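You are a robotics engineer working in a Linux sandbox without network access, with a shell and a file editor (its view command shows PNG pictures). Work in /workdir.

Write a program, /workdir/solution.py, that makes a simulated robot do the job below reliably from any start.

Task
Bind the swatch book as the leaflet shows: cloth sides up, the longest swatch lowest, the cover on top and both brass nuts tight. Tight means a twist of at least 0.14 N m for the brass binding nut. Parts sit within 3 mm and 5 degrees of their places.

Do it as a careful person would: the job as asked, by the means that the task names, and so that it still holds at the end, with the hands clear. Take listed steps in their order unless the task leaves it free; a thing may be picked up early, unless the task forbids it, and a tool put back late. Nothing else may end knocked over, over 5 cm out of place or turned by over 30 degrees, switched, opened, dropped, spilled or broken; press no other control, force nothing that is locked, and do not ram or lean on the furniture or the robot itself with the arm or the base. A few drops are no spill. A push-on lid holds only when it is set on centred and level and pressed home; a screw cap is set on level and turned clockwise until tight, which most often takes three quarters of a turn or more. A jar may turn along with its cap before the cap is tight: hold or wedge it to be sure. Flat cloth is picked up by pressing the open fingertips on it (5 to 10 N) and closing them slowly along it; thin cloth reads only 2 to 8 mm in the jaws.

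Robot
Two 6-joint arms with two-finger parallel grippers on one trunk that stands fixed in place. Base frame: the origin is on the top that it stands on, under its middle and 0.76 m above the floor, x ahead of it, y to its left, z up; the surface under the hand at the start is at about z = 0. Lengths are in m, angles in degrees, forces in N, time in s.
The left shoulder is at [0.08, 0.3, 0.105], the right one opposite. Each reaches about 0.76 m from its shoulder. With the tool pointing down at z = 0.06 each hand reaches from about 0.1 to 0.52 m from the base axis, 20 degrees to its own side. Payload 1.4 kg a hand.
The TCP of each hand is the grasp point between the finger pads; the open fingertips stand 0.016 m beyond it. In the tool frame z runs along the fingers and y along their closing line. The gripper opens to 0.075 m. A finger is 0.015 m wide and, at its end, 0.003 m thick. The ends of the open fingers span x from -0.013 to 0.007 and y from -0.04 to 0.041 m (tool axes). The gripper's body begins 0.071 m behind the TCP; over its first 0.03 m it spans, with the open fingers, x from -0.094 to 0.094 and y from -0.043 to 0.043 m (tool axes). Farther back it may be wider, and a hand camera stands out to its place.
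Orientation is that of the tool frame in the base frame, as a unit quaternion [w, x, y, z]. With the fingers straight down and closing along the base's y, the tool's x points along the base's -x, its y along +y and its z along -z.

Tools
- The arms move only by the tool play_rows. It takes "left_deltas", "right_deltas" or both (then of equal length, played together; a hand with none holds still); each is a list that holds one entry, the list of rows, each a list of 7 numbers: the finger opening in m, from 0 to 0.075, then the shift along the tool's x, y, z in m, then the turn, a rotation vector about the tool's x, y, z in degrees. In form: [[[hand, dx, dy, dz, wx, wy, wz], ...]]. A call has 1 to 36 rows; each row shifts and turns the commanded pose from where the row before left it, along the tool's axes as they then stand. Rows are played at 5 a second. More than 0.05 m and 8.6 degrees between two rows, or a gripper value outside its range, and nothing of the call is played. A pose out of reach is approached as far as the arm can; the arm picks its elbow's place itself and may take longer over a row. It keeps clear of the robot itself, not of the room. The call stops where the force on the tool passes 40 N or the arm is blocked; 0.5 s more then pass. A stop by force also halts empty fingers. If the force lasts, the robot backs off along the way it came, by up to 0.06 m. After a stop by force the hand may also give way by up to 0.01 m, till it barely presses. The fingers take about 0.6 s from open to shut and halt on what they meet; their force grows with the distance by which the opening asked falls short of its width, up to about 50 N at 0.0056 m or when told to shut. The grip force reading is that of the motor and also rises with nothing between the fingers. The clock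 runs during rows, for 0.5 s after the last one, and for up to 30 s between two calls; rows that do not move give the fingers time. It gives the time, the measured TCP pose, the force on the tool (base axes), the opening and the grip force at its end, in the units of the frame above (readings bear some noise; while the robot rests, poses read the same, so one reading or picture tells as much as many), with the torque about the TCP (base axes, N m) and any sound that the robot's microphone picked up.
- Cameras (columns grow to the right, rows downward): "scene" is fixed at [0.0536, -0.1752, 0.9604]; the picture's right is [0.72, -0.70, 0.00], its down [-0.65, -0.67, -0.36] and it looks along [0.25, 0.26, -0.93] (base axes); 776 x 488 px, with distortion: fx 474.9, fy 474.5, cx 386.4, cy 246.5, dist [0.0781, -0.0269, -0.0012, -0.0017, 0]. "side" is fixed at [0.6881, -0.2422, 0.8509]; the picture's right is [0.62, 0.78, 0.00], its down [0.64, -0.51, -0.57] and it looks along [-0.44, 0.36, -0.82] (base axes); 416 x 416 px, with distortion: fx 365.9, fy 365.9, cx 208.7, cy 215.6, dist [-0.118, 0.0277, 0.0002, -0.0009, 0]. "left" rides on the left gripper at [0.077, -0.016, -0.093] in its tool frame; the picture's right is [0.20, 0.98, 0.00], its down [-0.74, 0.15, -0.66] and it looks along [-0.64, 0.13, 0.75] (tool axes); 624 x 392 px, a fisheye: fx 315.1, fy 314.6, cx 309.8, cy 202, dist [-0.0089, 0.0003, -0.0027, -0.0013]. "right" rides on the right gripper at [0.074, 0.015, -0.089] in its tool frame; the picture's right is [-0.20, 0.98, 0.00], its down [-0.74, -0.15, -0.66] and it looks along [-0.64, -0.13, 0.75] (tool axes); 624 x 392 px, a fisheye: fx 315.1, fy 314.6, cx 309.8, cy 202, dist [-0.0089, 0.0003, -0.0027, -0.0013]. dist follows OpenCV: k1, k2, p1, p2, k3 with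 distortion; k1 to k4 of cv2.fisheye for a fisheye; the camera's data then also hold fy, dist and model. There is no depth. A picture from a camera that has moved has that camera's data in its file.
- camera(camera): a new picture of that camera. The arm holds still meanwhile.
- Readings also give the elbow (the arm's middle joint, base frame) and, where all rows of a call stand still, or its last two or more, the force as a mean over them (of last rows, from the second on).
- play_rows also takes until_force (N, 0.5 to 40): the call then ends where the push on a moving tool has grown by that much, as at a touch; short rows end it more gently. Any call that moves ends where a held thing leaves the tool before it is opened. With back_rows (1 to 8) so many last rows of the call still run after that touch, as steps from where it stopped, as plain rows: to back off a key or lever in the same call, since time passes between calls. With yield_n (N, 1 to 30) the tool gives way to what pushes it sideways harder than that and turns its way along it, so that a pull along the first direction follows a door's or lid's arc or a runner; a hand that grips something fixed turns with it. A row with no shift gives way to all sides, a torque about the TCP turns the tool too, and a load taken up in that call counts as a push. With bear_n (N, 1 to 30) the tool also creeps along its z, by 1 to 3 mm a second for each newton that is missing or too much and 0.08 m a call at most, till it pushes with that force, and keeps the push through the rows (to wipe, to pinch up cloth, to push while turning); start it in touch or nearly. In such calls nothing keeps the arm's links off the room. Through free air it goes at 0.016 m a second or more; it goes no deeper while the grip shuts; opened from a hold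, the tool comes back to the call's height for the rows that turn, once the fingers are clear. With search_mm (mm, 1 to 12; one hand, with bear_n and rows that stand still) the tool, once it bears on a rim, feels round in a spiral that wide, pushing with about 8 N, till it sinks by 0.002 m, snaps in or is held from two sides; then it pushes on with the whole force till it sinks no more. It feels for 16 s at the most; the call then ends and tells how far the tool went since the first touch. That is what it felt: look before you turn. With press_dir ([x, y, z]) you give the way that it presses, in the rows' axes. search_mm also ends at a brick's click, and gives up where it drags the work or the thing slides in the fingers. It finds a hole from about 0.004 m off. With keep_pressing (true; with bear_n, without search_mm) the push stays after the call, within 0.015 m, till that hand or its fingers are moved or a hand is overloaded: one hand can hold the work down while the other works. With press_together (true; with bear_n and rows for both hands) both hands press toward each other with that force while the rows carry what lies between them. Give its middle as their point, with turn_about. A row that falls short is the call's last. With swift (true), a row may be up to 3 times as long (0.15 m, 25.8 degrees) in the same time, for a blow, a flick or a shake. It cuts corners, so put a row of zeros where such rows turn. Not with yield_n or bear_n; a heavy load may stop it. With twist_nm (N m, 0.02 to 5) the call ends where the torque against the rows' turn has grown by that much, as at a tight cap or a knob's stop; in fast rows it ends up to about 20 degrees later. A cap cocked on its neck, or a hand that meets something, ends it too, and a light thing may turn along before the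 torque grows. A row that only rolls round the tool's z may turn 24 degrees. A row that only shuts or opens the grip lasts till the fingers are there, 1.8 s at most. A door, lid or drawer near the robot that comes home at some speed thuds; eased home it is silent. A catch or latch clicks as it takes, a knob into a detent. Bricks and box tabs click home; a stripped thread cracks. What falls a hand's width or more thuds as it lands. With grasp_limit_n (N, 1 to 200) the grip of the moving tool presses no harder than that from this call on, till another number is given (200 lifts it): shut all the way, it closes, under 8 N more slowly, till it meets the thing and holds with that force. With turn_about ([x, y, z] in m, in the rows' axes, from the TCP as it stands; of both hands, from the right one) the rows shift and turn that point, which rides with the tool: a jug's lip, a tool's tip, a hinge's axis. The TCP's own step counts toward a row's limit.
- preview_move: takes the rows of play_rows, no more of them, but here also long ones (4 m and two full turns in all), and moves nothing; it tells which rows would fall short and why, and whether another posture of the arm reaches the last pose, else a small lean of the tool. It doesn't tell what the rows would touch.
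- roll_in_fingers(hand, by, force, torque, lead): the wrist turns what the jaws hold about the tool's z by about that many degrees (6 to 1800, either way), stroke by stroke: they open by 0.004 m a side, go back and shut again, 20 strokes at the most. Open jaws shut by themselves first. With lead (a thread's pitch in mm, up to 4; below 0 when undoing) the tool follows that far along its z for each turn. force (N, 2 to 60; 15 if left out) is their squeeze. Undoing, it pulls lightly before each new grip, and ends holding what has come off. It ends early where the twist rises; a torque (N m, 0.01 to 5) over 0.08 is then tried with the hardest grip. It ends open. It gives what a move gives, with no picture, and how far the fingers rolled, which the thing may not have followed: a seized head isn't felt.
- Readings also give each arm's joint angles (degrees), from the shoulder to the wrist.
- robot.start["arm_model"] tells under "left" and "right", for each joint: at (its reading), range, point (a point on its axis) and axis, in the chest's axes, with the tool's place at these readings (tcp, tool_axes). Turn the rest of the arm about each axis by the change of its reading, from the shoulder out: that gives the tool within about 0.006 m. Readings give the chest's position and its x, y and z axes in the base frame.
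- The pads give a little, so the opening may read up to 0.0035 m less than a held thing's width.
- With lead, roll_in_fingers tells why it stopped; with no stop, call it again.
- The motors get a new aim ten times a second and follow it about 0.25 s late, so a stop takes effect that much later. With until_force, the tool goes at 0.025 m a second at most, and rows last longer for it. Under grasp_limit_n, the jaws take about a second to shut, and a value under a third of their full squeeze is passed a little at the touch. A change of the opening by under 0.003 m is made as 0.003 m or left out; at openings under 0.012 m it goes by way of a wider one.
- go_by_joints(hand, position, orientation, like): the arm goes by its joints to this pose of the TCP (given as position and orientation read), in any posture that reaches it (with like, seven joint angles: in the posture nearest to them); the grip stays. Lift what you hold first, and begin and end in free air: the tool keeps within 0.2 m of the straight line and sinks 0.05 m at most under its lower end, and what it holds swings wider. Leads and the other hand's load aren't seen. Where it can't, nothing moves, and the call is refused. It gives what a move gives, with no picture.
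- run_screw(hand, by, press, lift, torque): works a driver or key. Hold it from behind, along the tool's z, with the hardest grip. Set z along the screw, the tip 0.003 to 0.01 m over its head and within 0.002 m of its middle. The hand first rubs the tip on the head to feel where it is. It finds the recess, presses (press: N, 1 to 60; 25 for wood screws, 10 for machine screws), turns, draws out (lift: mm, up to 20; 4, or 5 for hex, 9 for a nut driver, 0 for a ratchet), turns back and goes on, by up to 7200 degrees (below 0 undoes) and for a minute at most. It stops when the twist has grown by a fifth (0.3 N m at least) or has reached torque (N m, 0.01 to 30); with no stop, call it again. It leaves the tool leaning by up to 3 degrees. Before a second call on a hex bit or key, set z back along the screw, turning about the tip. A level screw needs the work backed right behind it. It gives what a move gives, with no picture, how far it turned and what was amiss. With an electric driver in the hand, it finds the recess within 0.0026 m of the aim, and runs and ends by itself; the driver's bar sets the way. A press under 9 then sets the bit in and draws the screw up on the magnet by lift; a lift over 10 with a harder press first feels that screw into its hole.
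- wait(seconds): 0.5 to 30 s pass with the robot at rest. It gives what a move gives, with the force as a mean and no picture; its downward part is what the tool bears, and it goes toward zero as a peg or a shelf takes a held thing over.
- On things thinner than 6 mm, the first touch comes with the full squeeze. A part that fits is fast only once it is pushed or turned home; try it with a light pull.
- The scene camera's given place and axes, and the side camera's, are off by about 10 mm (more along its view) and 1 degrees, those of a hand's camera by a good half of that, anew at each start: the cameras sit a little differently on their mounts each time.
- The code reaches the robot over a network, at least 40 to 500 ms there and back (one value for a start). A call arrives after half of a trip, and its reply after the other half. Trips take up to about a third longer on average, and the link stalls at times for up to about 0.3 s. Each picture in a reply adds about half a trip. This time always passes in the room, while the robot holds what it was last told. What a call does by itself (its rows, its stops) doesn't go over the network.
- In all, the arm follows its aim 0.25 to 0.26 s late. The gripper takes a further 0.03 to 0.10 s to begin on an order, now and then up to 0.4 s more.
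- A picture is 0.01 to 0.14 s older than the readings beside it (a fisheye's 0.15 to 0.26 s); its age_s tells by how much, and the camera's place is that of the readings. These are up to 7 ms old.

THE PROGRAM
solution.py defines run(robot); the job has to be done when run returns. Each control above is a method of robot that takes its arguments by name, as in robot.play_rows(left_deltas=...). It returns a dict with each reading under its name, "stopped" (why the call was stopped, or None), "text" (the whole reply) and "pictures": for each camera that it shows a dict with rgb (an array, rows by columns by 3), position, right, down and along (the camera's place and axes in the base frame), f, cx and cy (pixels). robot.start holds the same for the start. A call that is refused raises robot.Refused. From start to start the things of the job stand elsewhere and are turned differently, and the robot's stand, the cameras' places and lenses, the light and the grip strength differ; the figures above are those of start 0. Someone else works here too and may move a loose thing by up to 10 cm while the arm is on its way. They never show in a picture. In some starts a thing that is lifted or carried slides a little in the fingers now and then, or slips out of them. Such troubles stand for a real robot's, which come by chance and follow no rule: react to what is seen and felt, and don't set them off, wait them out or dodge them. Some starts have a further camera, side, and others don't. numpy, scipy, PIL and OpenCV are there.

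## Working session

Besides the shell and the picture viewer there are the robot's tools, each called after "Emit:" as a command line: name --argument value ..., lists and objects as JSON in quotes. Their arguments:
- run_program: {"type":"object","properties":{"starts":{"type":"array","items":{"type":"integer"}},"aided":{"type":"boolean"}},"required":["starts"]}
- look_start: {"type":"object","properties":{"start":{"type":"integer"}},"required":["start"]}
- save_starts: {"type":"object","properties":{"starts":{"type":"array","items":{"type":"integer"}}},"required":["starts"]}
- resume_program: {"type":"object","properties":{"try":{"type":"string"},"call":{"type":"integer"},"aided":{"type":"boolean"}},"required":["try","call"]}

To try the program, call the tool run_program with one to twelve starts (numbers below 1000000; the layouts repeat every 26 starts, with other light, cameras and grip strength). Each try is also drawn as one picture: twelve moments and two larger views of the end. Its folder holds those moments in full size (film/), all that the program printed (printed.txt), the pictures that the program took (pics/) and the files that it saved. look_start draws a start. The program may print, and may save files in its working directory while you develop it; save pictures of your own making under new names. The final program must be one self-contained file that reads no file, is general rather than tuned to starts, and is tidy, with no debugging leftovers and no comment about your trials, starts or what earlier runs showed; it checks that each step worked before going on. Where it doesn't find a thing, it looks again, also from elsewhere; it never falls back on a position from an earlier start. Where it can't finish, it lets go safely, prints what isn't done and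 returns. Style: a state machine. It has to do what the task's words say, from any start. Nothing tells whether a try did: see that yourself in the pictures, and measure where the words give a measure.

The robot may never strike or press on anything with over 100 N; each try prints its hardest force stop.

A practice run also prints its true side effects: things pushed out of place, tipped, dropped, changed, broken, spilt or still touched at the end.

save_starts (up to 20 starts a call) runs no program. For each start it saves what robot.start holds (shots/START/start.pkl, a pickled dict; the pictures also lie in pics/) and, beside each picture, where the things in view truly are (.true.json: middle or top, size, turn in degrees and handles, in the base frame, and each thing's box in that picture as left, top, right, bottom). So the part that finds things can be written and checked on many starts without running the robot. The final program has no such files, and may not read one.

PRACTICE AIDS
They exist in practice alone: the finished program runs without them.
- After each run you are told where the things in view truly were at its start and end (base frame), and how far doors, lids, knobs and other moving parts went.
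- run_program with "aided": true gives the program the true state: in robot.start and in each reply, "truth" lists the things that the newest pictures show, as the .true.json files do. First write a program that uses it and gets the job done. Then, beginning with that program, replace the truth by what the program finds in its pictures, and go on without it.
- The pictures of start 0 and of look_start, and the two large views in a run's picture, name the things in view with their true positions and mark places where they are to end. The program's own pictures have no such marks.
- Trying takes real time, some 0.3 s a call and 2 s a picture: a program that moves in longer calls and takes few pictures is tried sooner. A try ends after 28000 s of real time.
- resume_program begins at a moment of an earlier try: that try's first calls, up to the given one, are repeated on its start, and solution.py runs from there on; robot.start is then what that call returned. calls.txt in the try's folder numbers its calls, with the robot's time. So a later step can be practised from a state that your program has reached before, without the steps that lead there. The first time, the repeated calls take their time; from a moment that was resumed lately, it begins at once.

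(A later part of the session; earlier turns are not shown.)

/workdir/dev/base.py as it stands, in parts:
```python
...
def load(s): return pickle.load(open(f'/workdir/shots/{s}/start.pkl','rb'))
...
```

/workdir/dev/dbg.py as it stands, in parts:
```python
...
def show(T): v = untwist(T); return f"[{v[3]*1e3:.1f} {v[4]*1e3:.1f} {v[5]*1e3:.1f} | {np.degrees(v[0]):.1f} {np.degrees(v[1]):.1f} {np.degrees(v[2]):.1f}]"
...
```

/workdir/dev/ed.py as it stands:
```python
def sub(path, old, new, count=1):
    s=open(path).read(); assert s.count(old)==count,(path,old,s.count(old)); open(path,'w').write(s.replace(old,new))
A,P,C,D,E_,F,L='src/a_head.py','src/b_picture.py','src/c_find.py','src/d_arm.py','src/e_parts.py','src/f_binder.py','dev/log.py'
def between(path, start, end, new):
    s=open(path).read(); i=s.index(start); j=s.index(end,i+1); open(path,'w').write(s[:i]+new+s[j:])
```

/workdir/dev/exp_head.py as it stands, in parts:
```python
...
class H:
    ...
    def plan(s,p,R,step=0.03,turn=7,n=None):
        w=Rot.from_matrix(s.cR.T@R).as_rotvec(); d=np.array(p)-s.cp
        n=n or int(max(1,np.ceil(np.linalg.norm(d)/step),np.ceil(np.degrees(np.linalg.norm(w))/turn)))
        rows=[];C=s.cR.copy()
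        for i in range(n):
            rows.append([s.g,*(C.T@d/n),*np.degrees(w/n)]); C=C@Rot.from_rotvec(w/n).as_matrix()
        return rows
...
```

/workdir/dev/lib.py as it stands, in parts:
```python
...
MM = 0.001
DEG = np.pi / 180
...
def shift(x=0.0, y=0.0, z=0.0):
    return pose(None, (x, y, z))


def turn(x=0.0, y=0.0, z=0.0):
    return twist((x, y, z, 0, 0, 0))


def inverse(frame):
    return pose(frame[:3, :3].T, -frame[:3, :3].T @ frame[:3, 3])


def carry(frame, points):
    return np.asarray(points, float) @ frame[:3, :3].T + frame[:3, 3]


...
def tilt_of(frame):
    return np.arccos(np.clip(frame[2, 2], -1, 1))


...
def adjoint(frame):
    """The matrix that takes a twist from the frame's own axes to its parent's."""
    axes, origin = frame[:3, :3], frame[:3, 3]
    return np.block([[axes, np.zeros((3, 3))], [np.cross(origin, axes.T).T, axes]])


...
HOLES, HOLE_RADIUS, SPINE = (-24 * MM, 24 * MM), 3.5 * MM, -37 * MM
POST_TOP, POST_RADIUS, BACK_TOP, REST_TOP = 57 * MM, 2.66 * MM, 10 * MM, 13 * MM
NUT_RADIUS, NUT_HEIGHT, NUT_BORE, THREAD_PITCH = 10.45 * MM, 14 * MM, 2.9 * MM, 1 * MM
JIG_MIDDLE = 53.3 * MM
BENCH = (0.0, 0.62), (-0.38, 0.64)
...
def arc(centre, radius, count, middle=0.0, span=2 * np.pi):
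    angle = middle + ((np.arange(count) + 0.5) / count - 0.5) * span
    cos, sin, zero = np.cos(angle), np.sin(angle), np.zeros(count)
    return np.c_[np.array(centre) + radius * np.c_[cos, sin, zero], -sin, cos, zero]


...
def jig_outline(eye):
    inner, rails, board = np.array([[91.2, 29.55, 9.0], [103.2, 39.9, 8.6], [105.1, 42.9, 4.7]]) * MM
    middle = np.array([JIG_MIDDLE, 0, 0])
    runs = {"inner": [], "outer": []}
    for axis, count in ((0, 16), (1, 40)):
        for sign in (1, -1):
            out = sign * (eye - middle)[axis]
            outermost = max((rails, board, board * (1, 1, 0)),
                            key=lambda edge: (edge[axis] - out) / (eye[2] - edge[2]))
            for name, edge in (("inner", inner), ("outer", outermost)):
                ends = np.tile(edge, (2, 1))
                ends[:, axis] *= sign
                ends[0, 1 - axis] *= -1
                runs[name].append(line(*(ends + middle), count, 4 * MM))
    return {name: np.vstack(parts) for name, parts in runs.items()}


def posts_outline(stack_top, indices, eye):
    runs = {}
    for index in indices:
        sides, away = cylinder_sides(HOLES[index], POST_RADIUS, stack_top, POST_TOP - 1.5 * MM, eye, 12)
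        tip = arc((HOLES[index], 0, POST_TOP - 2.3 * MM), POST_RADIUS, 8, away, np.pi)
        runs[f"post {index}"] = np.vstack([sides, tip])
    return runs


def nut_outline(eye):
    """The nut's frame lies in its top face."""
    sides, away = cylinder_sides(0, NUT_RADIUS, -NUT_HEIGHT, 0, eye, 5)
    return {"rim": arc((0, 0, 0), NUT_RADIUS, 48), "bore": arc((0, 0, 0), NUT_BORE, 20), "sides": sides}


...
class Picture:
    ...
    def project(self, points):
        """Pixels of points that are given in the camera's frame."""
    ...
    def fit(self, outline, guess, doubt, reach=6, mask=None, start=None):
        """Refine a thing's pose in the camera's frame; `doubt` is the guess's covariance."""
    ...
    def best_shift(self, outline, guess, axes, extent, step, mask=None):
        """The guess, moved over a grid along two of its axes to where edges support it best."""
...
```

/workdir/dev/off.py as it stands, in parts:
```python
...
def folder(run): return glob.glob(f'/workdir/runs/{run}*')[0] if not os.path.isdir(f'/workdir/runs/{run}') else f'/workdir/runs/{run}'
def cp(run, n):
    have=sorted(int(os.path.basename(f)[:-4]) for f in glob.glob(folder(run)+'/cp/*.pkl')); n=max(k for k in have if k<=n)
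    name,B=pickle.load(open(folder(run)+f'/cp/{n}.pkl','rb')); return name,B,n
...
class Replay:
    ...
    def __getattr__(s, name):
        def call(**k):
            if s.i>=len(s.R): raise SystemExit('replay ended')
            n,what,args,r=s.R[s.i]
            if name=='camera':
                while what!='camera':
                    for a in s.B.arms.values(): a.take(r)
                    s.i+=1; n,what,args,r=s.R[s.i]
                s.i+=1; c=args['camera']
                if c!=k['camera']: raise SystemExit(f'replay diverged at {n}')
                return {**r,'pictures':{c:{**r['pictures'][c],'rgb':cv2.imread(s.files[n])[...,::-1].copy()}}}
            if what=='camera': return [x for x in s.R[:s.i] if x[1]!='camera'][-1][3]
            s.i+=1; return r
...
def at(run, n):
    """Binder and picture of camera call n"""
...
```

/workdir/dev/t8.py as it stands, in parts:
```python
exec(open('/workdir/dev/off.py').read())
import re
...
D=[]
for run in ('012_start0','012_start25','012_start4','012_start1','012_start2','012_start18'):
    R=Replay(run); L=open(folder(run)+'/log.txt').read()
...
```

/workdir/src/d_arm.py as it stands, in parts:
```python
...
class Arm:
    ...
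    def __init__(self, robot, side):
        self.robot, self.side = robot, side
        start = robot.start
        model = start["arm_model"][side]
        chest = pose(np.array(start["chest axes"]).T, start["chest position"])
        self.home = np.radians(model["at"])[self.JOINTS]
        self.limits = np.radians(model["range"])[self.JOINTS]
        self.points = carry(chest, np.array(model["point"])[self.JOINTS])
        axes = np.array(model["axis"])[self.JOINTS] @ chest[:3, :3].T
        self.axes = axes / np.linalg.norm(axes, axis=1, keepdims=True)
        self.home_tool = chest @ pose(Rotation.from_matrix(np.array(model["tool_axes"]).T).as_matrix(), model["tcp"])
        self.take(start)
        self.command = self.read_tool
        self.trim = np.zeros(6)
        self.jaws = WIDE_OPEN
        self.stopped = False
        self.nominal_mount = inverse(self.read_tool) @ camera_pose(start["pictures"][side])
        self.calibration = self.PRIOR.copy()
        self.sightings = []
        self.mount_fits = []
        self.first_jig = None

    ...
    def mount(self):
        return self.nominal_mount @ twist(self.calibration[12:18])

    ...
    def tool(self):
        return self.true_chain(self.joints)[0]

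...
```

View /workdir/start0/pics/000_scene.png

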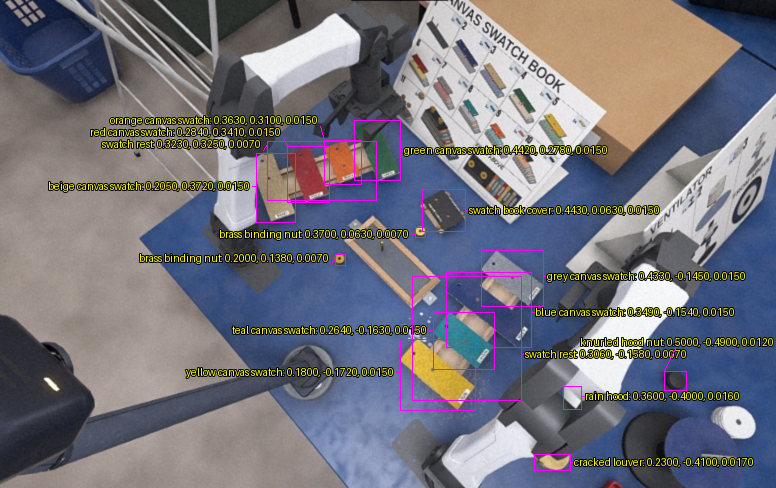

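```bash
cd /workdir; grep -n "\[9\]" runs/012_start25/log.txt | head -3; awk '/choose \[9\]/{f=1} f' runs/012_start25/log.txt | cut -c1-230 | head -90
```

```text
209: 388.7 #267 choose [9] right
211: 388.7 #267 approach [9] right
215: 397.5 #270 grasp [9] left
 388.7 #267 choose [9] right
    plan left (384.0 155.2 14.0 yaw 90.0 tilt 0.0 0.0) S 0 
 388.7 #267 approach [9] right
    seen 0@(387,150,15,0)
    measure (387.4 149.5 7.3 yaw 0.0 tilt 0.0 0.0) rim:48/48 bore:20/20 sides:6/10 TRUE(391 158 7 yaw 124 tilt 0) TRUE(360 87 7 yaw 88 tilt 0)
    plan left (387.4 149.5 14.3 yaw 90.0 tilt 0.0 0.0) S 0 
 397.5 #270 grasp [9] left
    measure (387.7 150.0 6.9 yaw 90.0 tilt 0.0 0.0) rim:46/48 bore:17/20 sides:5/10 TRUE(391 158 7 yaw 124 tilt 0) TRUE(360 87 7 yaw 88 tilt 0)
 405.4 #275 line_up [9] left
    held [mid 0: -3.0 -0.7 3.7 | 0.2 3.6 -0.1] at [-65.1 109.3 35.9 | 5.5 -0.4 -179.8] rim:24/24 bore:17/20 sides:0/0 op 19.8 TRUE(388 159 86 yaw 125 tilt 0) TRUE(360 87 7 yaw 88 tilt 0)
    held [mid 0: -2.2 -0.6 2.6 | 0.3 2.7 -0.1] at [-14.0 7.8 25.0 | 1.4 -0.0 149.1] rim:24/24 bore:19/20 sides:0/0 op 19.8 TRUE(290 106 75 yaw 94 tilt 4) TRUE(360 87 7 yaw 88 tilt 0)
    book (274.4 59.4 0.0 yaw -90.6 tilt 0.0 0.0) back [-0.4 0.9 0.0 | 0.0 0.0 -0.3] inner:0/0 outer:13/13 post 0:24/32 post 1:26/32
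 409.2 #279 thread [9] left
    held [mid 0: -2.2 -0.5 2.6 | 0.3 2.4 -0.1] at [-1.4 0.5 14.7 | 0.8 -0.5 149.9] rim:24/24 bore:20/20 sides:0/0 op 19.8 TRUE(282 93 65 yaw 94 tilt 3) TRUE(360 87 7 yaw 88 tilt 0)
    settled [0.5 0.5 -0.1 | -0.1 0.1 0.1] trim [-0.15 -0.27  0.43 -0.42  0.14 -0.12]
    held [mid 0: -1.8 -0.4 2.1 | 0.3 2.2 -0.1] at [-0.3 0.1 13.1 | -0.4 -0.7 149.7] rim:24/24 bore:20/20 sides:0/0 op 19.8 TRUE(281 91 64 yaw 93 tilt 2) TRUE(360 87 7 yaw 88 tilt 0)
    held [mid 0: -1.3 -0.3 1.4 | 0.2 1.7 -0.1] at [0.1 1.4 15.6 | 0.7 -0.6 149.6] rim:24/24 bore:19/20 sides:0/0 op 19.8 TRUE(283 90 67 yaw 93 tilt 3) TRUE(360 87 7 yaw 88 tilt 0)
    settled [0.4 -0.2 0.3 | 0.0 -0.1 -0.0] trim [-0.2  -0.31  0.55 -0.47  0.03 -0.18]
    held [mid 0: -0.1 -0.2 -0.2 | -0.0 1.6 -0.1] at [0.2 0.4 6.9 | -0.5 -0.9 149.8] rim:25/25 bore:19/20 sides:0/0 op 19.8 TRUE(281 88 60 yaw 95 tilt 0) TRUE(360 87 7 yaw 88 tilt 0)
 424.6 #294 screw_down [9] left
    turned False [-0.8 0.7 6.6 | 0.0 0.0 0.0] j6 -97 F [ 2.09 -2.88  2.19] M [0.04, 0.14, 0.08] op 19.8 28.3
 432.0 #295 regrip [9] left
    regripped (0.3 1.0 6.1 yaw 150.0 tilt -0.0 0.1) [-1.3 -0.1 0.7 | 0.2 0.1 -0.2] rim:26/26 bore:17/20 sides:0/0 op 20.0 TRUE(281 88 59 yaw -111 tilt 0) TRUE(360 87 7 yaw 88 tilt 0)
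 438.4 #299 screw_down [9] left
    turned False [0.0 -0.4 5.5 | 0.0 0.0 0.0] j6 -95 F [ 1.84 -2.26  1.04] M [-0.03, 0.05, 0.05] op 19.8 12.3
 445.4 #300 regrip [9] left
    regripped (-0.1 0.4 5.5 yaw 149.8 tilt -0.1 0.1) [0.2 -0.1 0.8 | 0.4 0.1 -0.2] rim:24/24 bore:18/20 sides:0/0 op 19.8 TRUE(280 88 59 yaw 45 tilt 0) TRUE(360 87 7 yaw 88 tilt 0)
 451.9 #304 screw_down [9] left
    turned False [0.2 0.3 5.0 | 0.0 0.0 -0.0] j6 -96 F [ 1.78 -2.61  1.02] M [-0.08, -0.07, 0.06] op 19.8 13.5
 458.7 #305 regrip [9] left
    regripped (-0.1 -0.1 5.0 yaw 149.8 tilt -0.0 0.1) [-0.5 -0.1 -0.4 | 0.2 0.0 -0.3] rim:26/26 bore:17/20 sides:0/0 op 19.8 TRUE(280 88 58 yaw -161 tilt 0) TRUE(360 87 7 yaw 88 tilt 0)
 465.1 #309 screw_down [9] left
    turned False [-0.5 0.5 4.5 | 0.0 0.0 0.0] j6 -95 F [ 2.15 -2.87  1.25] M [0.02, 0.02, 0.05] op 19.8 12.1
 471.5 #310 regrip [9] left
    regripped (0.3 0.2 4.2 yaw 149.9 tilt 0.0 0.2) [-1.0 -0.1 0.1 | 0.2 0.0 -0.4] rim:26/26 bore:16/20 sides:0/0 op 20.0 TRUE(280 88 57 yaw -9 tilt 0) TRUE(360 87 7 yaw 88 tilt 0)
 478.0 #314 screw_down [9] left
    turned False [0.2 0.0 4.1 | 0.0 0.0 0.0] j6 -95 F [ 2.58 -2.57  0.9 ] M [-0.07, 0.06, 0.02] op 20.0 12.8
 484.7 #315 regrip [9] left
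    regripped (0.3 0.2 3.9 yaw 149.8 tilt -0.1 0.2) [-0.0 -0.1 -0.1 | 0.3 0.1 -0.4] rim:26/26 bore:16/20 sides:0/0 op 20.0 TRUE(281 88 57 yaw 144 tilt 0) TRUE(360 87 7 yaw 88 tilt 0)
 491.3 #319 screw_down [9] left
    turned False [0.3 0.1 3.7 | 0.0 0.0 0.0] j6 -95 F [ 1.72 -2.35  0.71] M [-0.05, -0.03, 0.07] op 20.0 13.4
 497.6 #320 regrip [9] left
    regripped (0.8 -0.1 3.2 yaw 149.8 tilt -0.1 0.2) [-0.7 -0.1 -1.0 | 0.3 -0.1 -0.2] rim:27/27 bore:10/20 sides:0/1 op 20.2 TRUE(280 88 56 yaw -63 tilt 0) TRUE(360 87 7 yaw 88 tilt 0)
 504.1 #324 screw_down [9] left
    turned False [0.5 0.1 3.4 | 0.0 0.0 -0.0] j6 -95 F [ 2.58 -2.43  1.04] M [-0.05, -0.02, 0.04] op 20.2 12.8
 511.2 #325 regrip [9] left
    regripped (0.5 -0.0 2.9 yaw 149.8 tilt -0.2 0.2) [0.6 -0.2 -0.3 | -0.0 0.3 -0.4] rim:24/26 bore:11/20 sides:0/0 op 20.2 TRUE(280 88 56 yaw 90 tilt 0) TRUE(360 87 7 yaw 88 tilt 0)
 517.6 #329 screw_down [9] left
    turned False [-0.2 0.6 2.9 | 0.0 0.0 -0.0] j6 -95 F [ 1.64 -2.69  0.84] M [-0.02, 0.0, 0.04] op 20.2 14.3
 524.2 #330 regrip [9] left
    regripped (0.3 0.0 2.4 yaw 149.9 tilt -0.2 0.1) [-0.3 -0.2 -0.1 | -0.0 0.1 -0.4] rim:26/26 bore:14/20 sides:0/0 op 20.2 TRUE(280 88 55 yaw -115 tilt 0) TRUE(360 87 7 yaw 88 tilt 0)
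 530.7 #334 screw_down [9] left
    turned False [-0.6 0.8 2.2 | 0.0 0.0 -0.0] j6 -96 F [ 1.93 -2.32  0.61] M [-0.07, -0.02, 0.04] op 20.0 12.2
 537.5 #335 regrip [9] left
    regripped (0.7 0.8 1.4 yaw 150.0 tilt -0.1 0.0) [-1.7 -0.1 -1.5 | 0.1 -0.0 -0.4] rim:25/26 bore:17/20 sides:0/1 op 20.0 TRUE(281 88 55 yaw 40 tilt 0) TRUE(360 87 7 yaw 88 tilt 0)
 543.9 #339 screw_down [9] left
    turned False [-0.2 0.3 1.2 | 0.0 0.0 -0.0] j6 -95 F [ 2.55 -3.19  1.16] M [0.02, 0.12, 0.09] op 19.8 11.8
 550.6 #340 regrip [9] left
    regripped (0.7 0.7 1.0 yaw 149.9 tilt 0.0 0.0) [-1.9 -0.2 -1.2 | 0.2 -0.0 -0.3] rim:25/25 bore:11/20 sides:0/1 op 19.8 TRUE(281 88 54 yaw -165 tilt 0) TRUE(360 87 7 yaw 88 tilt 0)
 557.1 #344 screw_down [9] left
    turned False [0.2 0.1 0.9 | 0.0 0.0 -0.0] j6 -94 F [ 1.56 -1.4   1.44] M [0.04, 0.08, 0.11] op 20.2 15.4
 566.7 #345 regrip [9] left
    regripped (0.6 0.6 0.8 yaw 149.8 tilt -0.1 -0.0) [-0.1 -0.2 -0.6 | 0.1 -0.1 -0.3] rim:25/26 bore:15/20 sides:0/0 op 20.2 TRUE(281 88 54 yaw 95 tilt 0) TRUE(360 87 7 yaw 88 tilt 0)
 573.1 #349 screw_down [9] left
    turned False [0.3 -0.1 1.5 | 0.0 0.0 0.0] j6 -95 F [ 1.03 -1.98  0.58] M [0.02, 0.08, 0.09] op 20.2 13.1
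 583.1 #350 regrip [9] left
    regripped (0.8 0.4 1.0 yaw 149.8 tilt -0.2 0.0) [-1.0 -0.3 -1.5 | 0.0 0.2 -0.2] rim:26/26 bore:19/20 sides:0/1 op 20.2 TRUE(280 88 54 yaw 95 tilt 0) TRUE(360 87 7 yaw 88 tilt 0)
 589.6 #354 screw_down [9] left
    turned False [-0.4 0.2 1.4 | 0.0 0.0 -0.0] j6 -95 F [ 1.12 -2.01  0.32] M [-0.01, -0.01, 0.11] op 20.2 12.4
 599.8 #355 regrip [9] left
    regripped (0.3 0.3 1.0 yaw 149.9 tilt -0.0 0.1) [-1.3 -0.2 -1.4 | 0.3 -0.1 -0.6] rim:26/26 bore:17/20 sides:0/1 op 20.2 TRUE(280 88 54 yaw 95 tilt 0) TRUE(360 87 7 yaw 88 tilt 0)
 606.2 #359 screw_down [9] left
    turned False [0.6 -1.3 1.8 | 0.0 0.0 -0.0] j6 -94 F [-0.26 -0.85 -0.03] M [0.0, -0.04, 0.1] op 20.2 13.1
 615.8 #360 regrip [9] left
    regripped (0.6 -0.9 1.4 yaw 149.6 tilt -0.2 0.1) [1.3 -0.1 -1.9 | 0.4 0.3 -0.4] rim:25/26 bore:14/20 sides:0/0 op 20.2 TRUE(280 88 54 yaw 95 tilt 0) TRUE(360 87 7 yaw 88 tilt 0)
 622.4 #364 screw_down [9] left
    turned False [0.6 -0.8 2.0 | 0.0 0.0 -0.0] j6 -96 F [ 1.03 -2.38  1.44] M [0.02, 0.02, 0.13] op 20.2 12.8
 632.0 #365 regrip [9] left
    regripped (0.7 -0.8 1.5 yaw 149.6 tilt -0.4 0.1) [0.3 -0.2 -1.7 | 0.4 0.2 -0.3] rim:25/26 bore:10/20 sides:0/1 op 20.2 TRUE(280 88 54 yaw 94 tilt 0) TRUE(360 87 7 yaw 88 tilt 0)
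 638.5 #369 screw_down [9] left
    turned False [0.8 -0.8 2.1 | 0.0 0.0 0.0] j6 -95 F [ 1.29 -1.55  1.32] M [-0.02, 0.03, 0.12] op 20.2 12.3
 648.6 #370 regrip [9] left
    regripped (1.3 -0.2 1.6 yaw 149.6 tilt -0.2 0.2) [0.6 -0.2 -1.5 | 0.4 0.4 -0.2] rim:26/26 bore:16/20 sides:0/0 op 20.2 TRUE(280 88 54 yaw 94 tilt 0) TRUE(360 87 7 yaw 88 tilt 0)
 655.1 #374 screw_down [9] left
    turned False [0.7 -0.4 2.0 | 0.0 0.0 -0.0] j6 -95 F [ 1.42 -1.98  1.04] M [-0.02, 0.05, 0.12] op 20.2 13.9
 665.2 #375 regrip [9] left
    regripped (0.9 0.4 1.3 yaw 149.7 tilt -0.4 0.0) [-0.1 -0.2 -1.6 | -0.1 0.3 -0.2] rim:26/26 bore:14/20 sides:0/1 op 20.2 TRUE(280 88 54 yaw 93 tilt 0) TRUE(360 87 7 yaw 88 tilt 0)
 671.7 #379 screw_down [9] left
    turned False [0.2 0.3 1.6 | 0.0 0.0 0.0] j6 -96 F [ 1.87 -2.86  1.67] M [0.0, 0.02, 0.07] op 20.2 13.4
 682.3 #380 regrip [9] left
```

```bash
cd /workdir; cat > dev/t9.py <<'EOF'
exec(open('/workdir/dev/off.py').read())
tiles=[]
for run,ns in (('012_start25',(272,276,279,290,294,299,344)),('012_start2',None)):
    R=Replay(run)
    if ns is None:
        L=open(folder(run)+'/log.txt').read().split('\n'); n0=[int(l.split('#')[1].split()[0]) for l in L if 'grasp [9]' in l][0]
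        ns=[x[0] for x in R.R if x[1]=='camera' and x[0]>n0][:5]
    for n in ns:
        B,p=at(run,n); c=p.project(carry(inverse(B.arm.mount),(0,0,0.008))).round().astype(int)
        im=p.data['rgb'][c[1]-50:c[1]+50,c[0]-60:c[0]+60,::-1]; im=cv2.resize(im,None,fx=3.2,fy=3.2,interpolation=cv2.INTER_CUBIC); cv2.putText(im,f'{run[4:]} {n}',(3,14),0,.5,(0,255,0)); tiles.append(im)
cv2.imwrite('v/a.png',np.vstack([np.hstack(tiles[i:i+4]) for i in (0,4,8)]))
EOF
python3 dev/t9.py
```

```text
(no output)
```

View /workdir/v/a.png

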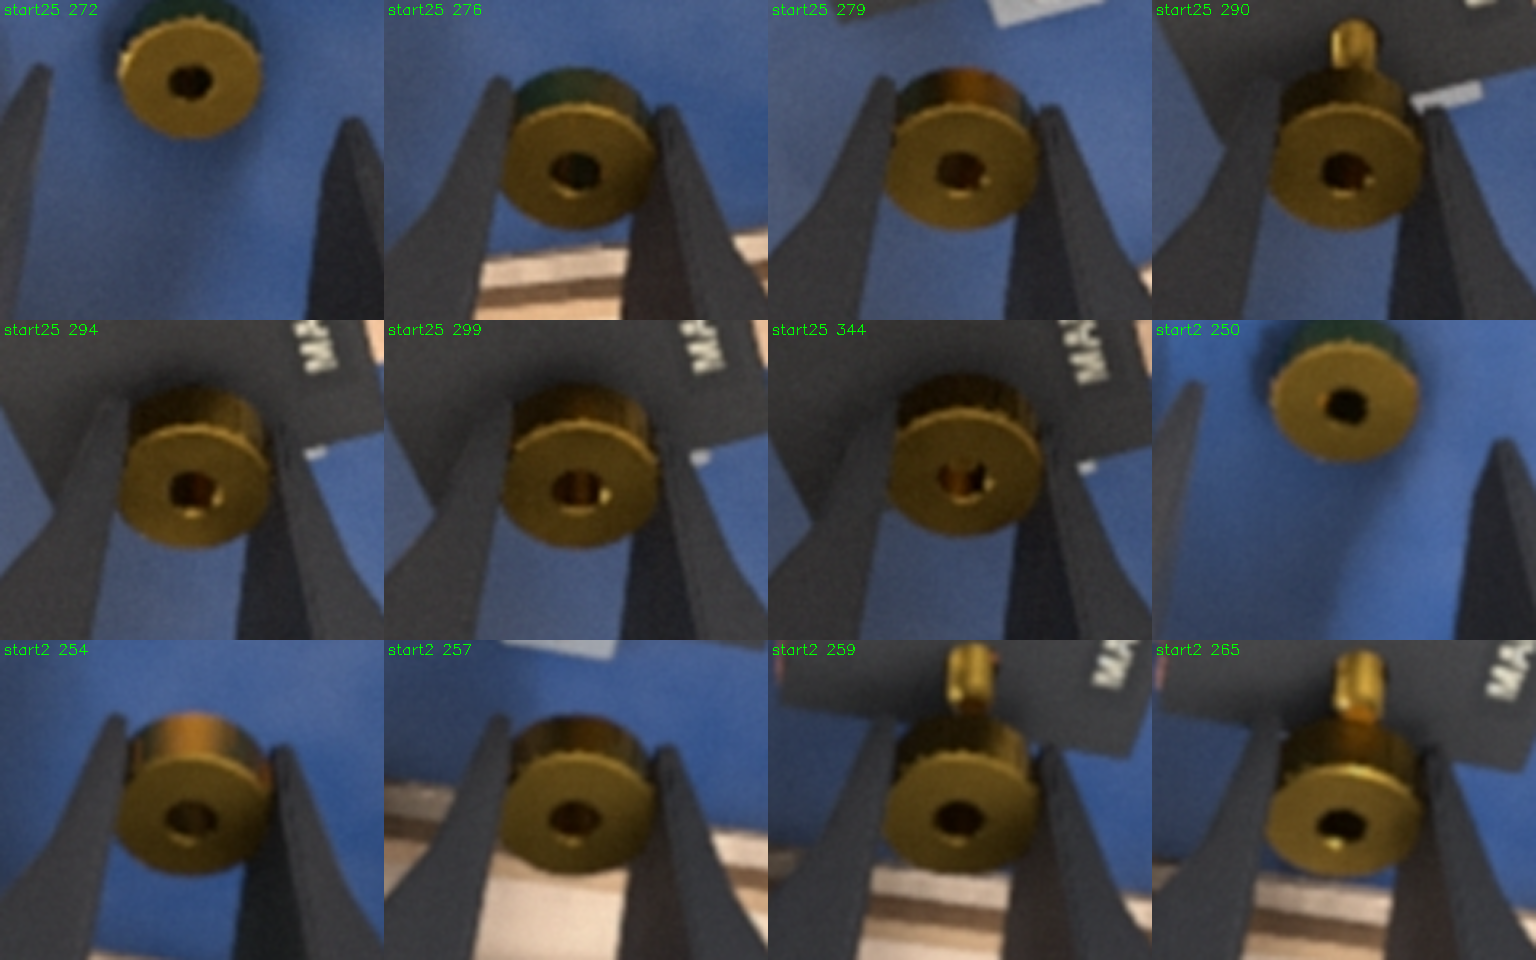

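```bash
cd /workdir; cat > /tmp/e.py <<'EOF'
exec(open('/workdir/dev/ed.py').read())
sub(A,"57 * MM, 2.66 * MM, 10 * MM, 13 * MM","57 * MM, 2.66 * MM, 11 * MM, 13 * MM")
sub(A,"JIG_MIDDLE = 53.3 * MM","JIG_MIDDLE = 53.25 * MM")
sub(A,"[[91.2, 29.55, 9.0], [103.2, 39.9, 8.6], [105.1, 42.9, 4.7]]","[[91.15, 29.6, 10.1], [103.2, 39.95, 10.1], [104.9, 43.0, 5.5]]")
sub(A,"stack_top, POST_TOP - 1.5 * MM, eye, 12)","stack_top, POST_TOP - 3 * MM, eye, 12)")
sub(A,"arc((HOLES[index], 0, POST_TOP - 2.3 * MM), POST_RADIUS, 8, away, np.pi)","arc((HOLES[index], 0, POST_TOP), 2.05 * MM, 8, away, 2.4)")
sub(A,'''    return {"rim": arc((0, 0, 0), NUT_RADIUS, 48), "bore": arc((0, 0, 0), NUT_BORE, 20), "sides": sides}''',
'''    return {"rim": arc((0, 0, 0), NUT_RADIUS, 48), "bore": arc((0, 0, 0), NUT_BORE, 20), "sides": sides,
            "foot": arc((0, 0, -NUT_HEIGHT), NUT_RADIUS, 14, away + np.pi, 110 * DEG)}''')
EOF
python3 /tmp/e.py; cat > dev/t10.py <<'EOF'
exec(open('/workdir/dev/off.py').read())
for run in ('012_start25','012_start2'):
    R=Replay(run); L=open(folder(run)+'/log.txt').read().split('\n'); n0=[int(l.split('#')[1].split()[0]) for l in L if 'line_up [9]' in l][0]
    name,B0,_=cp(run,n0); held=B0.held; print(run,'at grasp',show(B0.plan.grip@held))
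    for n in [x[0] for x in R.R if x[1]=='camera' and x[0]>n0][:16]:
        B,p=at(run,n); arm=B.arm
        if abs(arm.opening-.02)>.003: continue
        guess, pads = inverse(arm.mount) @ held, inverse(held) @ shift(z=10 * MM); lever = adjoint(pads)
        doubt = lever @ np.diag(np.square([2 * DEG, 20 * DEG, 1.5 * DEG, 15 * MM, 1.5 * MM, 15 * MM])) @ lever.T
        out=[]
        for names in (('rim','bore'),('rim','bore','foot')):
            ol=lambda e:{k:v for k,v in nut_outline(e).items() if k in names}
            starts = [guess] + [p.best_shift(ol, guess @ pads @ turn(y=s * DEG) @ inverse(pads), pads[:3, [0, 2]].T, 12 * MM, MM,p.lens) for s in (0, -7, 7, -15, 15, -25, 25)]
            f = max((p.fit(ol, guess, doubt, 4, p.lens, start) for start in starts), key=lambda fit: fit.score)
            H=arm.mount@f.in_camera; N=arm.tool@H
            out.append(show(B0.plan.grip@H)+f" z {(N@shift(z=-.007))[2,3]*1e3:.1f} t {np.degrees(tilt_of(N)):.1f} "+' '.join(f"{f.matched[k]}" for k in f.matched))
        T=max((x for x in B.robot.truth if 'binding nut' in x['name']),key=lambda x:x['centre'][2])
        print(n,' || '.join(out),'TRUE',T['centre'][2]*1e3,T['tilt'])
EOF
python3 dev/t10.py
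```

```text
012_start25 at grasp [-1.4 -0.5 0.7 | 0.2 -0.1 -0.1]
276 [0.1 0.0 -0.5 | 0.3 0.4 -0.1] z 84.7 t 0.4 39 15 || [0.1 0.0 -0.5 | 0.3 0.4 -0.1] z 84.7 t 0.4 39 15 0 TRUE 86.0 0
279 [0.5 -0.0 -1.1 | 0.1 -0.4 -0.1] z 74.5 t 4.0 41 18 || [0.6 -0.0 -1.2 | 0.1 -0.5 -0.1] z 74.4 t 4.1 41 18 0 TRUE 75.0 4
281 [1.2 0.2 -2.0 | -0.3 -1.4 -0.1] z 63.3 t 4.6 42 16 || [1.0 0.1 -1.8 | -0.4 -1.1 -0.1] z 63.6 t 4.3 41 16 5 TRUE 65.0 3
287 [1.2 0.2 -1.9 | -0.2 -1.2 -0.1] z 62.2 t 3.5 40 19 || [1.4 0.3 -2.3 | -0.1 -1.6 -0.1] z 61.9 t 3.8 41 17 3 TRUE 64.0 2
290 [1.3 0.2 -2.1 | -0.3 -1.3 -0.1] z 65.2 t 3.7 41 16 || [1.3 0.2 -2.2 | -0.3 -1.3 -0.1] z 65.2 t 3.7 42 16 3 TRUE 67.0 3
294 [1.4 0.2 -2.4 | -0.2 -0.2 -0.1] z 57.9 t 1.9 41 17 || [0.9 0.1 -1.7 | -0.4 0.5 -0.1] z 58.5 t 1.5 40 17 6 TRUE 60.0 0
299 [-0.6 0.1 -0.2 | 0.2 -0.8 -0.1] z 58.1 t 0.7 42 17 || [-0.5 0.1 -0.4 | 0.1 -1.0 -0.1] z 57.9 t 0.9 43 17 2 TRUE 59.0 0
304 [1.1 0.2 -0.4 | 0.4 -0.8 -0.1] z 57.3 t 0.7 41 18 || [0.7 0.0 0.2 | 0.3 -0.2 -0.1] z 57.9 t 0.2 40 19 3 TRUE 59.0 0
309 [0.7 0.3 -2.1 | 0.0 -1.4 -0.1] z 56.4 t 1.3 42 16 || [0.4 0.2 -1.7 | -0.0 -1.0 -0.1] z 56.7 t 1.0 42 16 3 TRUE 58.0 0
314 [-0.0 0.2 -1.2 | 0.1 -1.1 -0.1] z 55.8 t 1.1 39 15 || [-0.3 0.1 -0.8 | 0.0 -0.7 -0.1] z 56.2 t 0.7 39 15 4 TRUE 57.0 0
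319 [1.3 0.2 -1.9 | 0.2 -1.3 -0.1] z 55.1 t 1.2 43 16 || [1.0 0.1 -1.6 | 0.1 -0.9 -0.1] z 55.5 t 0.8 42 16 1 TRUE 57.0 0
324 [0.1 0.1 -2.3 | 0.1 -0.9 -0.1] z 55.0 t 0.7 42 10 || [0.2 0.1 -2.3 | 0.1 -1.0 -0.1] z 55.0 t 0.7 43 9 0 TRUE 56.0 0
329 [3.3 0.3 -2.8 | -0.2 4.2 -0.1] z 53.4 t 4.2 42 13 || [3.1 0.3 -2.6 | -0.3 4.4 -0.1] z 53.6 t 4.4 42 13 2 TRUE 56.0 0
334 [0.6 0.0 -1.4 | -0.1 -0.8 -0.1] z 54.1 t 0.7 42 14 || [0.6 0.0 -1.4 | -0.1 -0.8 -0.1] z 54.1 t 0.7 42 14 0 TRUE 55.0 0
339 [-1.0 0.2 -2.5 | 0.1 -1.1 -0.1] z 53.4 t 1.0 42 15 || [-1.0 0.2 -2.6 | 0.1 -1.1 -0.1] z 53.3 t 1.0 42 14 1 TRUE 55.0 0
344 [-1.5 -0.0 -1.7 | 0.3 -0.6 -0.1] z 53.5 t 0.6 41 10 || [-1.5 -0.0 -1.7 | 0.3 -0.6 -0.1] z 53.5 t 0.6 41 10 0 TRUE 54.0 0
012_start2 at grasp [-0.7 0.0 1.1 | -0.2 -0.1 0.0]
254 [3.2 0.9 -2.8 | -1.7 -1.1 -0.0] z 81.2 t 1.4 34 15 || [11.9 2.2 -12.9 | 0.9 -5.4 -0.0] z 71.2 t 5.6 35 8 11 TRUE 85.0 1
257 [-0.1 -0.0 1.2 | -0.2 0.1 0.0] z 75.8 t 3.1 36 18 || [0.1 -0.0 1.1 | -0.2 -0.1 0.0] z 75.7 t 3.3 35 18 0 TRUE 77.0 3
259 [2.6 0.7 -2.0 | -0.5 -3.6 -0.0] z 61.0 t 8.2 33 18 || [2.8 0.7 -2.2 | -0.6 -3.9 -0.0] z 60.8 t 8.5 36 18 6 TRUE 65.0 5
265 [3.4 0.7 -1.8 | -1.0 4.2 0.0] z 55.2 t 1.8 45 13 || [2.8 0.5 -1.0 | -1.0 4.7 0.0] z 56.0 t 1.8 42 13 5 TRUE 60.0 3
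268 [3.5 0.7 -1.9 | -0.8 4.5 -0.0] z 60.0 t 4.3 43 14 || [4.1 0.8 -2.6 | -0.6 3.8 0.0] z 59.4 t 4.9 47 11 2 TRUE 64.0 2
274 [3.2 0.6 -1.4 | -0.5 5.3 0.0] z 60.2 t 3.5 44 12 || [3.7 0.8 -2.0 | -0.5 4.8 0.0] z 59.6 t 4.0 46 12 2 TRUE 64.0 1
277 [4.0 0.8 -2.4 | -0.7 4.5 0.0] z 61.4 t 5.1 44 12 || [5.8 1.2 -4.4 | -0.3 2.8 -0.0] z 59.7 t 6.8 44 12 4 TRUE 65.0 2
280 [3.6 0.7 -1.8 | -0.8 5.5 0.0] z 59.7 t 3.2 42 11 || [3.2 0.6 -1.4 | -0.8 5.7 0.0] z 60.0 t 3.0 43 11 3 TRUE 64.0 1
283 [3.4 0.6 -1.5 | -0.6 5.7 0.0] z 62.1 t 3.4 45 10 || [4.7 0.9 -3.1 | -0.5 4.6 0.0] z 60.8 t 4.5 46 10 3 TRUE 66.0 1
287 [3.4 0.6 -1.6 | -0.8 6.0 0.0] z 60.1 t 3.8 42 10 || [4.2 0.8 -2.5 | -0.6 5.3 0.0] z 59.4 t 4.4 42 10 2 TRUE 64.0 1
290 [4.4 0.9 -2.7 | -0.7 4.7 0.0] z 62.5 t 5.3 44 11 || [5.6 1.1 -4.1 | -0.4 3.5 -0.0] z 61.4 t 6.4 44 11 4 TRUE 67.0 2
293 [3.5 0.7 -1.6 | -0.7 6.0 0.0] z 59.9 t 3.7 41 10 || [2.9 0.5 -1.0 | -0.7 6.6 0.0] z 60.5 t 3.2 43 10 3 TRUE 64.0 2
296 [3.7 0.6 -1.9 | -0.8 5.6 0.0] z 61.5 t 9.5 43 11 || [5.0 0.9 -3.3 | -0.8 4.2 0.0] z 60.4 t 10.9 43 11 7 TRUE 65.0 7
302 [11.8 0.5 -3.0 | 0.6 22.6 0.0] z 48.0 t 23.7 21 11 || [12.3 0.5 -3.3 | 0.5 21.8 0.0] z 48.1 t 24.4 21 12 4 TRUE 46.0 11
304 [25.5 1.2 -1.0 | -1.8 23.9 0.0] z 95.5 t 22.0 26 6 || [7.0 0.6 1.7 | -0.4 27.3 0.0] z 84.9 t 20.0 26 8 12 TRUE 82.0 13
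306 [19.3 0.8 -3.8 | -0.8 7.8 0.0] z 88.4 t 36.7 25 11 || [4.6 0.3 5.5 | -0.7 22.2 0.0] z 84.5 t 23.9 22 11 11 TRUE 81.0 13
```

```bash
cd /workdir; cat > dev/t11.py <<'EOF'
exec(open('/workdir/dev/off.py').read())
tiles=[]
for run in ('012_start25','012_start2'):
  R=Replay(run)
  for n,what,args,r in R.R:
    if what!='camera' or args['camera'] not in ('left','right'): continue
    for x in r.get('truth',[]):
        if 'binding nut' in x['name']:
            e=np.array(r['pictures'][args['camera']]['position'])-x['centre']; d=np.linalg.norm(e); el=np.degrees(np.arcsin(e[2]/d))
            b=x.get('box')
            if el<42 and d<.24 and b is not None: tiles.append((d*el,run,n,b,el,R.files[n]))
tiles.sort(key=lambda t:t[0]); out=[]
for _,run,n,b,el,f in tiles:
    cx,cy=int((b[0]+b[2])/2),int((b[1]+b[3])/2)
    im=cv2.imread(f)[max(cy-40,0):cy+40,max(cx-40,0):cx+40]
    if im.shape[:2]!=(80,80): continue
    im=cv2.resize(im,None,fx=3.5,fy=3.5,interpolation=cv2.INTER_CUBIC); cv2.putText(im,f'{run[4:]} {n} {el:.0f}',(3,14),0,.5,(0,255,0)); out.append(im)
print(len(tiles),len(out)); out=(out*10)[:10]
cv2.imwrite('v/a.png',np.vstack([np.hstack(out[i:i+5]) for i in (0,5)]))
EOF
python3 dev/t11.py; python3 - <<'EOF'
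import pickle
f=open('/workdir/runs/012_start25/replies.pkl','rb'); r=pickle.load(f)[3]; print([x for x in r['truth'] if 'binding' in x['name']][:1])
EOF
```

```text
0 0
[{'name': 'brass binding nut', 'centre': [0.391, 0.158, 0.007], 'size': [0.021, 0.021, 0.014], 'yaw': 124.0, 'tilt': 0, 'foot_top_z': [0.0, 0.014]}]Traceback (most recent call last):
  File "/workdir/dev/t11.py", line 19, in <module>
    cv2.imwrite('v/a.png',np.vstack([np.hstack(out[i:i+5]) for i in (0,5)]))
                                     ~~~~~~~~~^^^^^^^^^^^^
    return _nx.concatenate(arrs, 1, dtype=dtype, casting=casting)
           ~~~~~~~~~~~~~~~^^^^^^^^^^^^^^^^^^^^^^^^^^^^^^^^^^^^^^^
ValueError: need at least one array to concatenate
```

```bash
cd /workdir; cat > dev/t11.py <<'EOF'
exec(open('/workdir/dev/off.py').read())
tiles=[]
for run in ('012_start25','012_start2','012_start0','012_start4'):
  R=Replay(run)
  for n,what,args,r in R.R:
    if what!='camera' or args['camera'] not in ('left','right'): continue
    for x in r.get('truth',[]):
        if 'binding nut' in x['name']:
            e=np.array(r['pictures'][args['camera']]['position'])-x['centre']; d=np.linalg.norm(e); el=np.degrees(np.arcsin(e[2]/d))
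            if el<50 and d<.3: tiles.append((d*el,run,n,x['centre'],el))
tiles.sort(key=lambda t:t[0]); out=[]
for _,run,n,c,el in tiles[:30]:
    B,p=at(run,n); cx,cy=p.project(carry(inverse(p.eye),c)).round().astype(int)
    im=p.data['rgb'][max(cy-40,0):cy+40,max(cx-40,0):cx+40,::-1]
    if im.shape[:2]!=(80,80): continue
    im=cv2.resize(im,None,fx=3.5,fy=3.5,interpolation=cv2.INTER_CUBIC); cv2.putText(im,f'{run[4:]} {n} {el:.0f}',(3,14),0,.5,(0,255,0)); out.append(im)
    if len(out)==10: break
print(len(tiles),len(out)); out=(out*10)[:10]
cv2.imwrite('v/a.png',np.vstack([np.hstack(out[i:i+5]) for i in (0,5)]))
EOF
python3 dev/t11.py
```

```text
204 10
```

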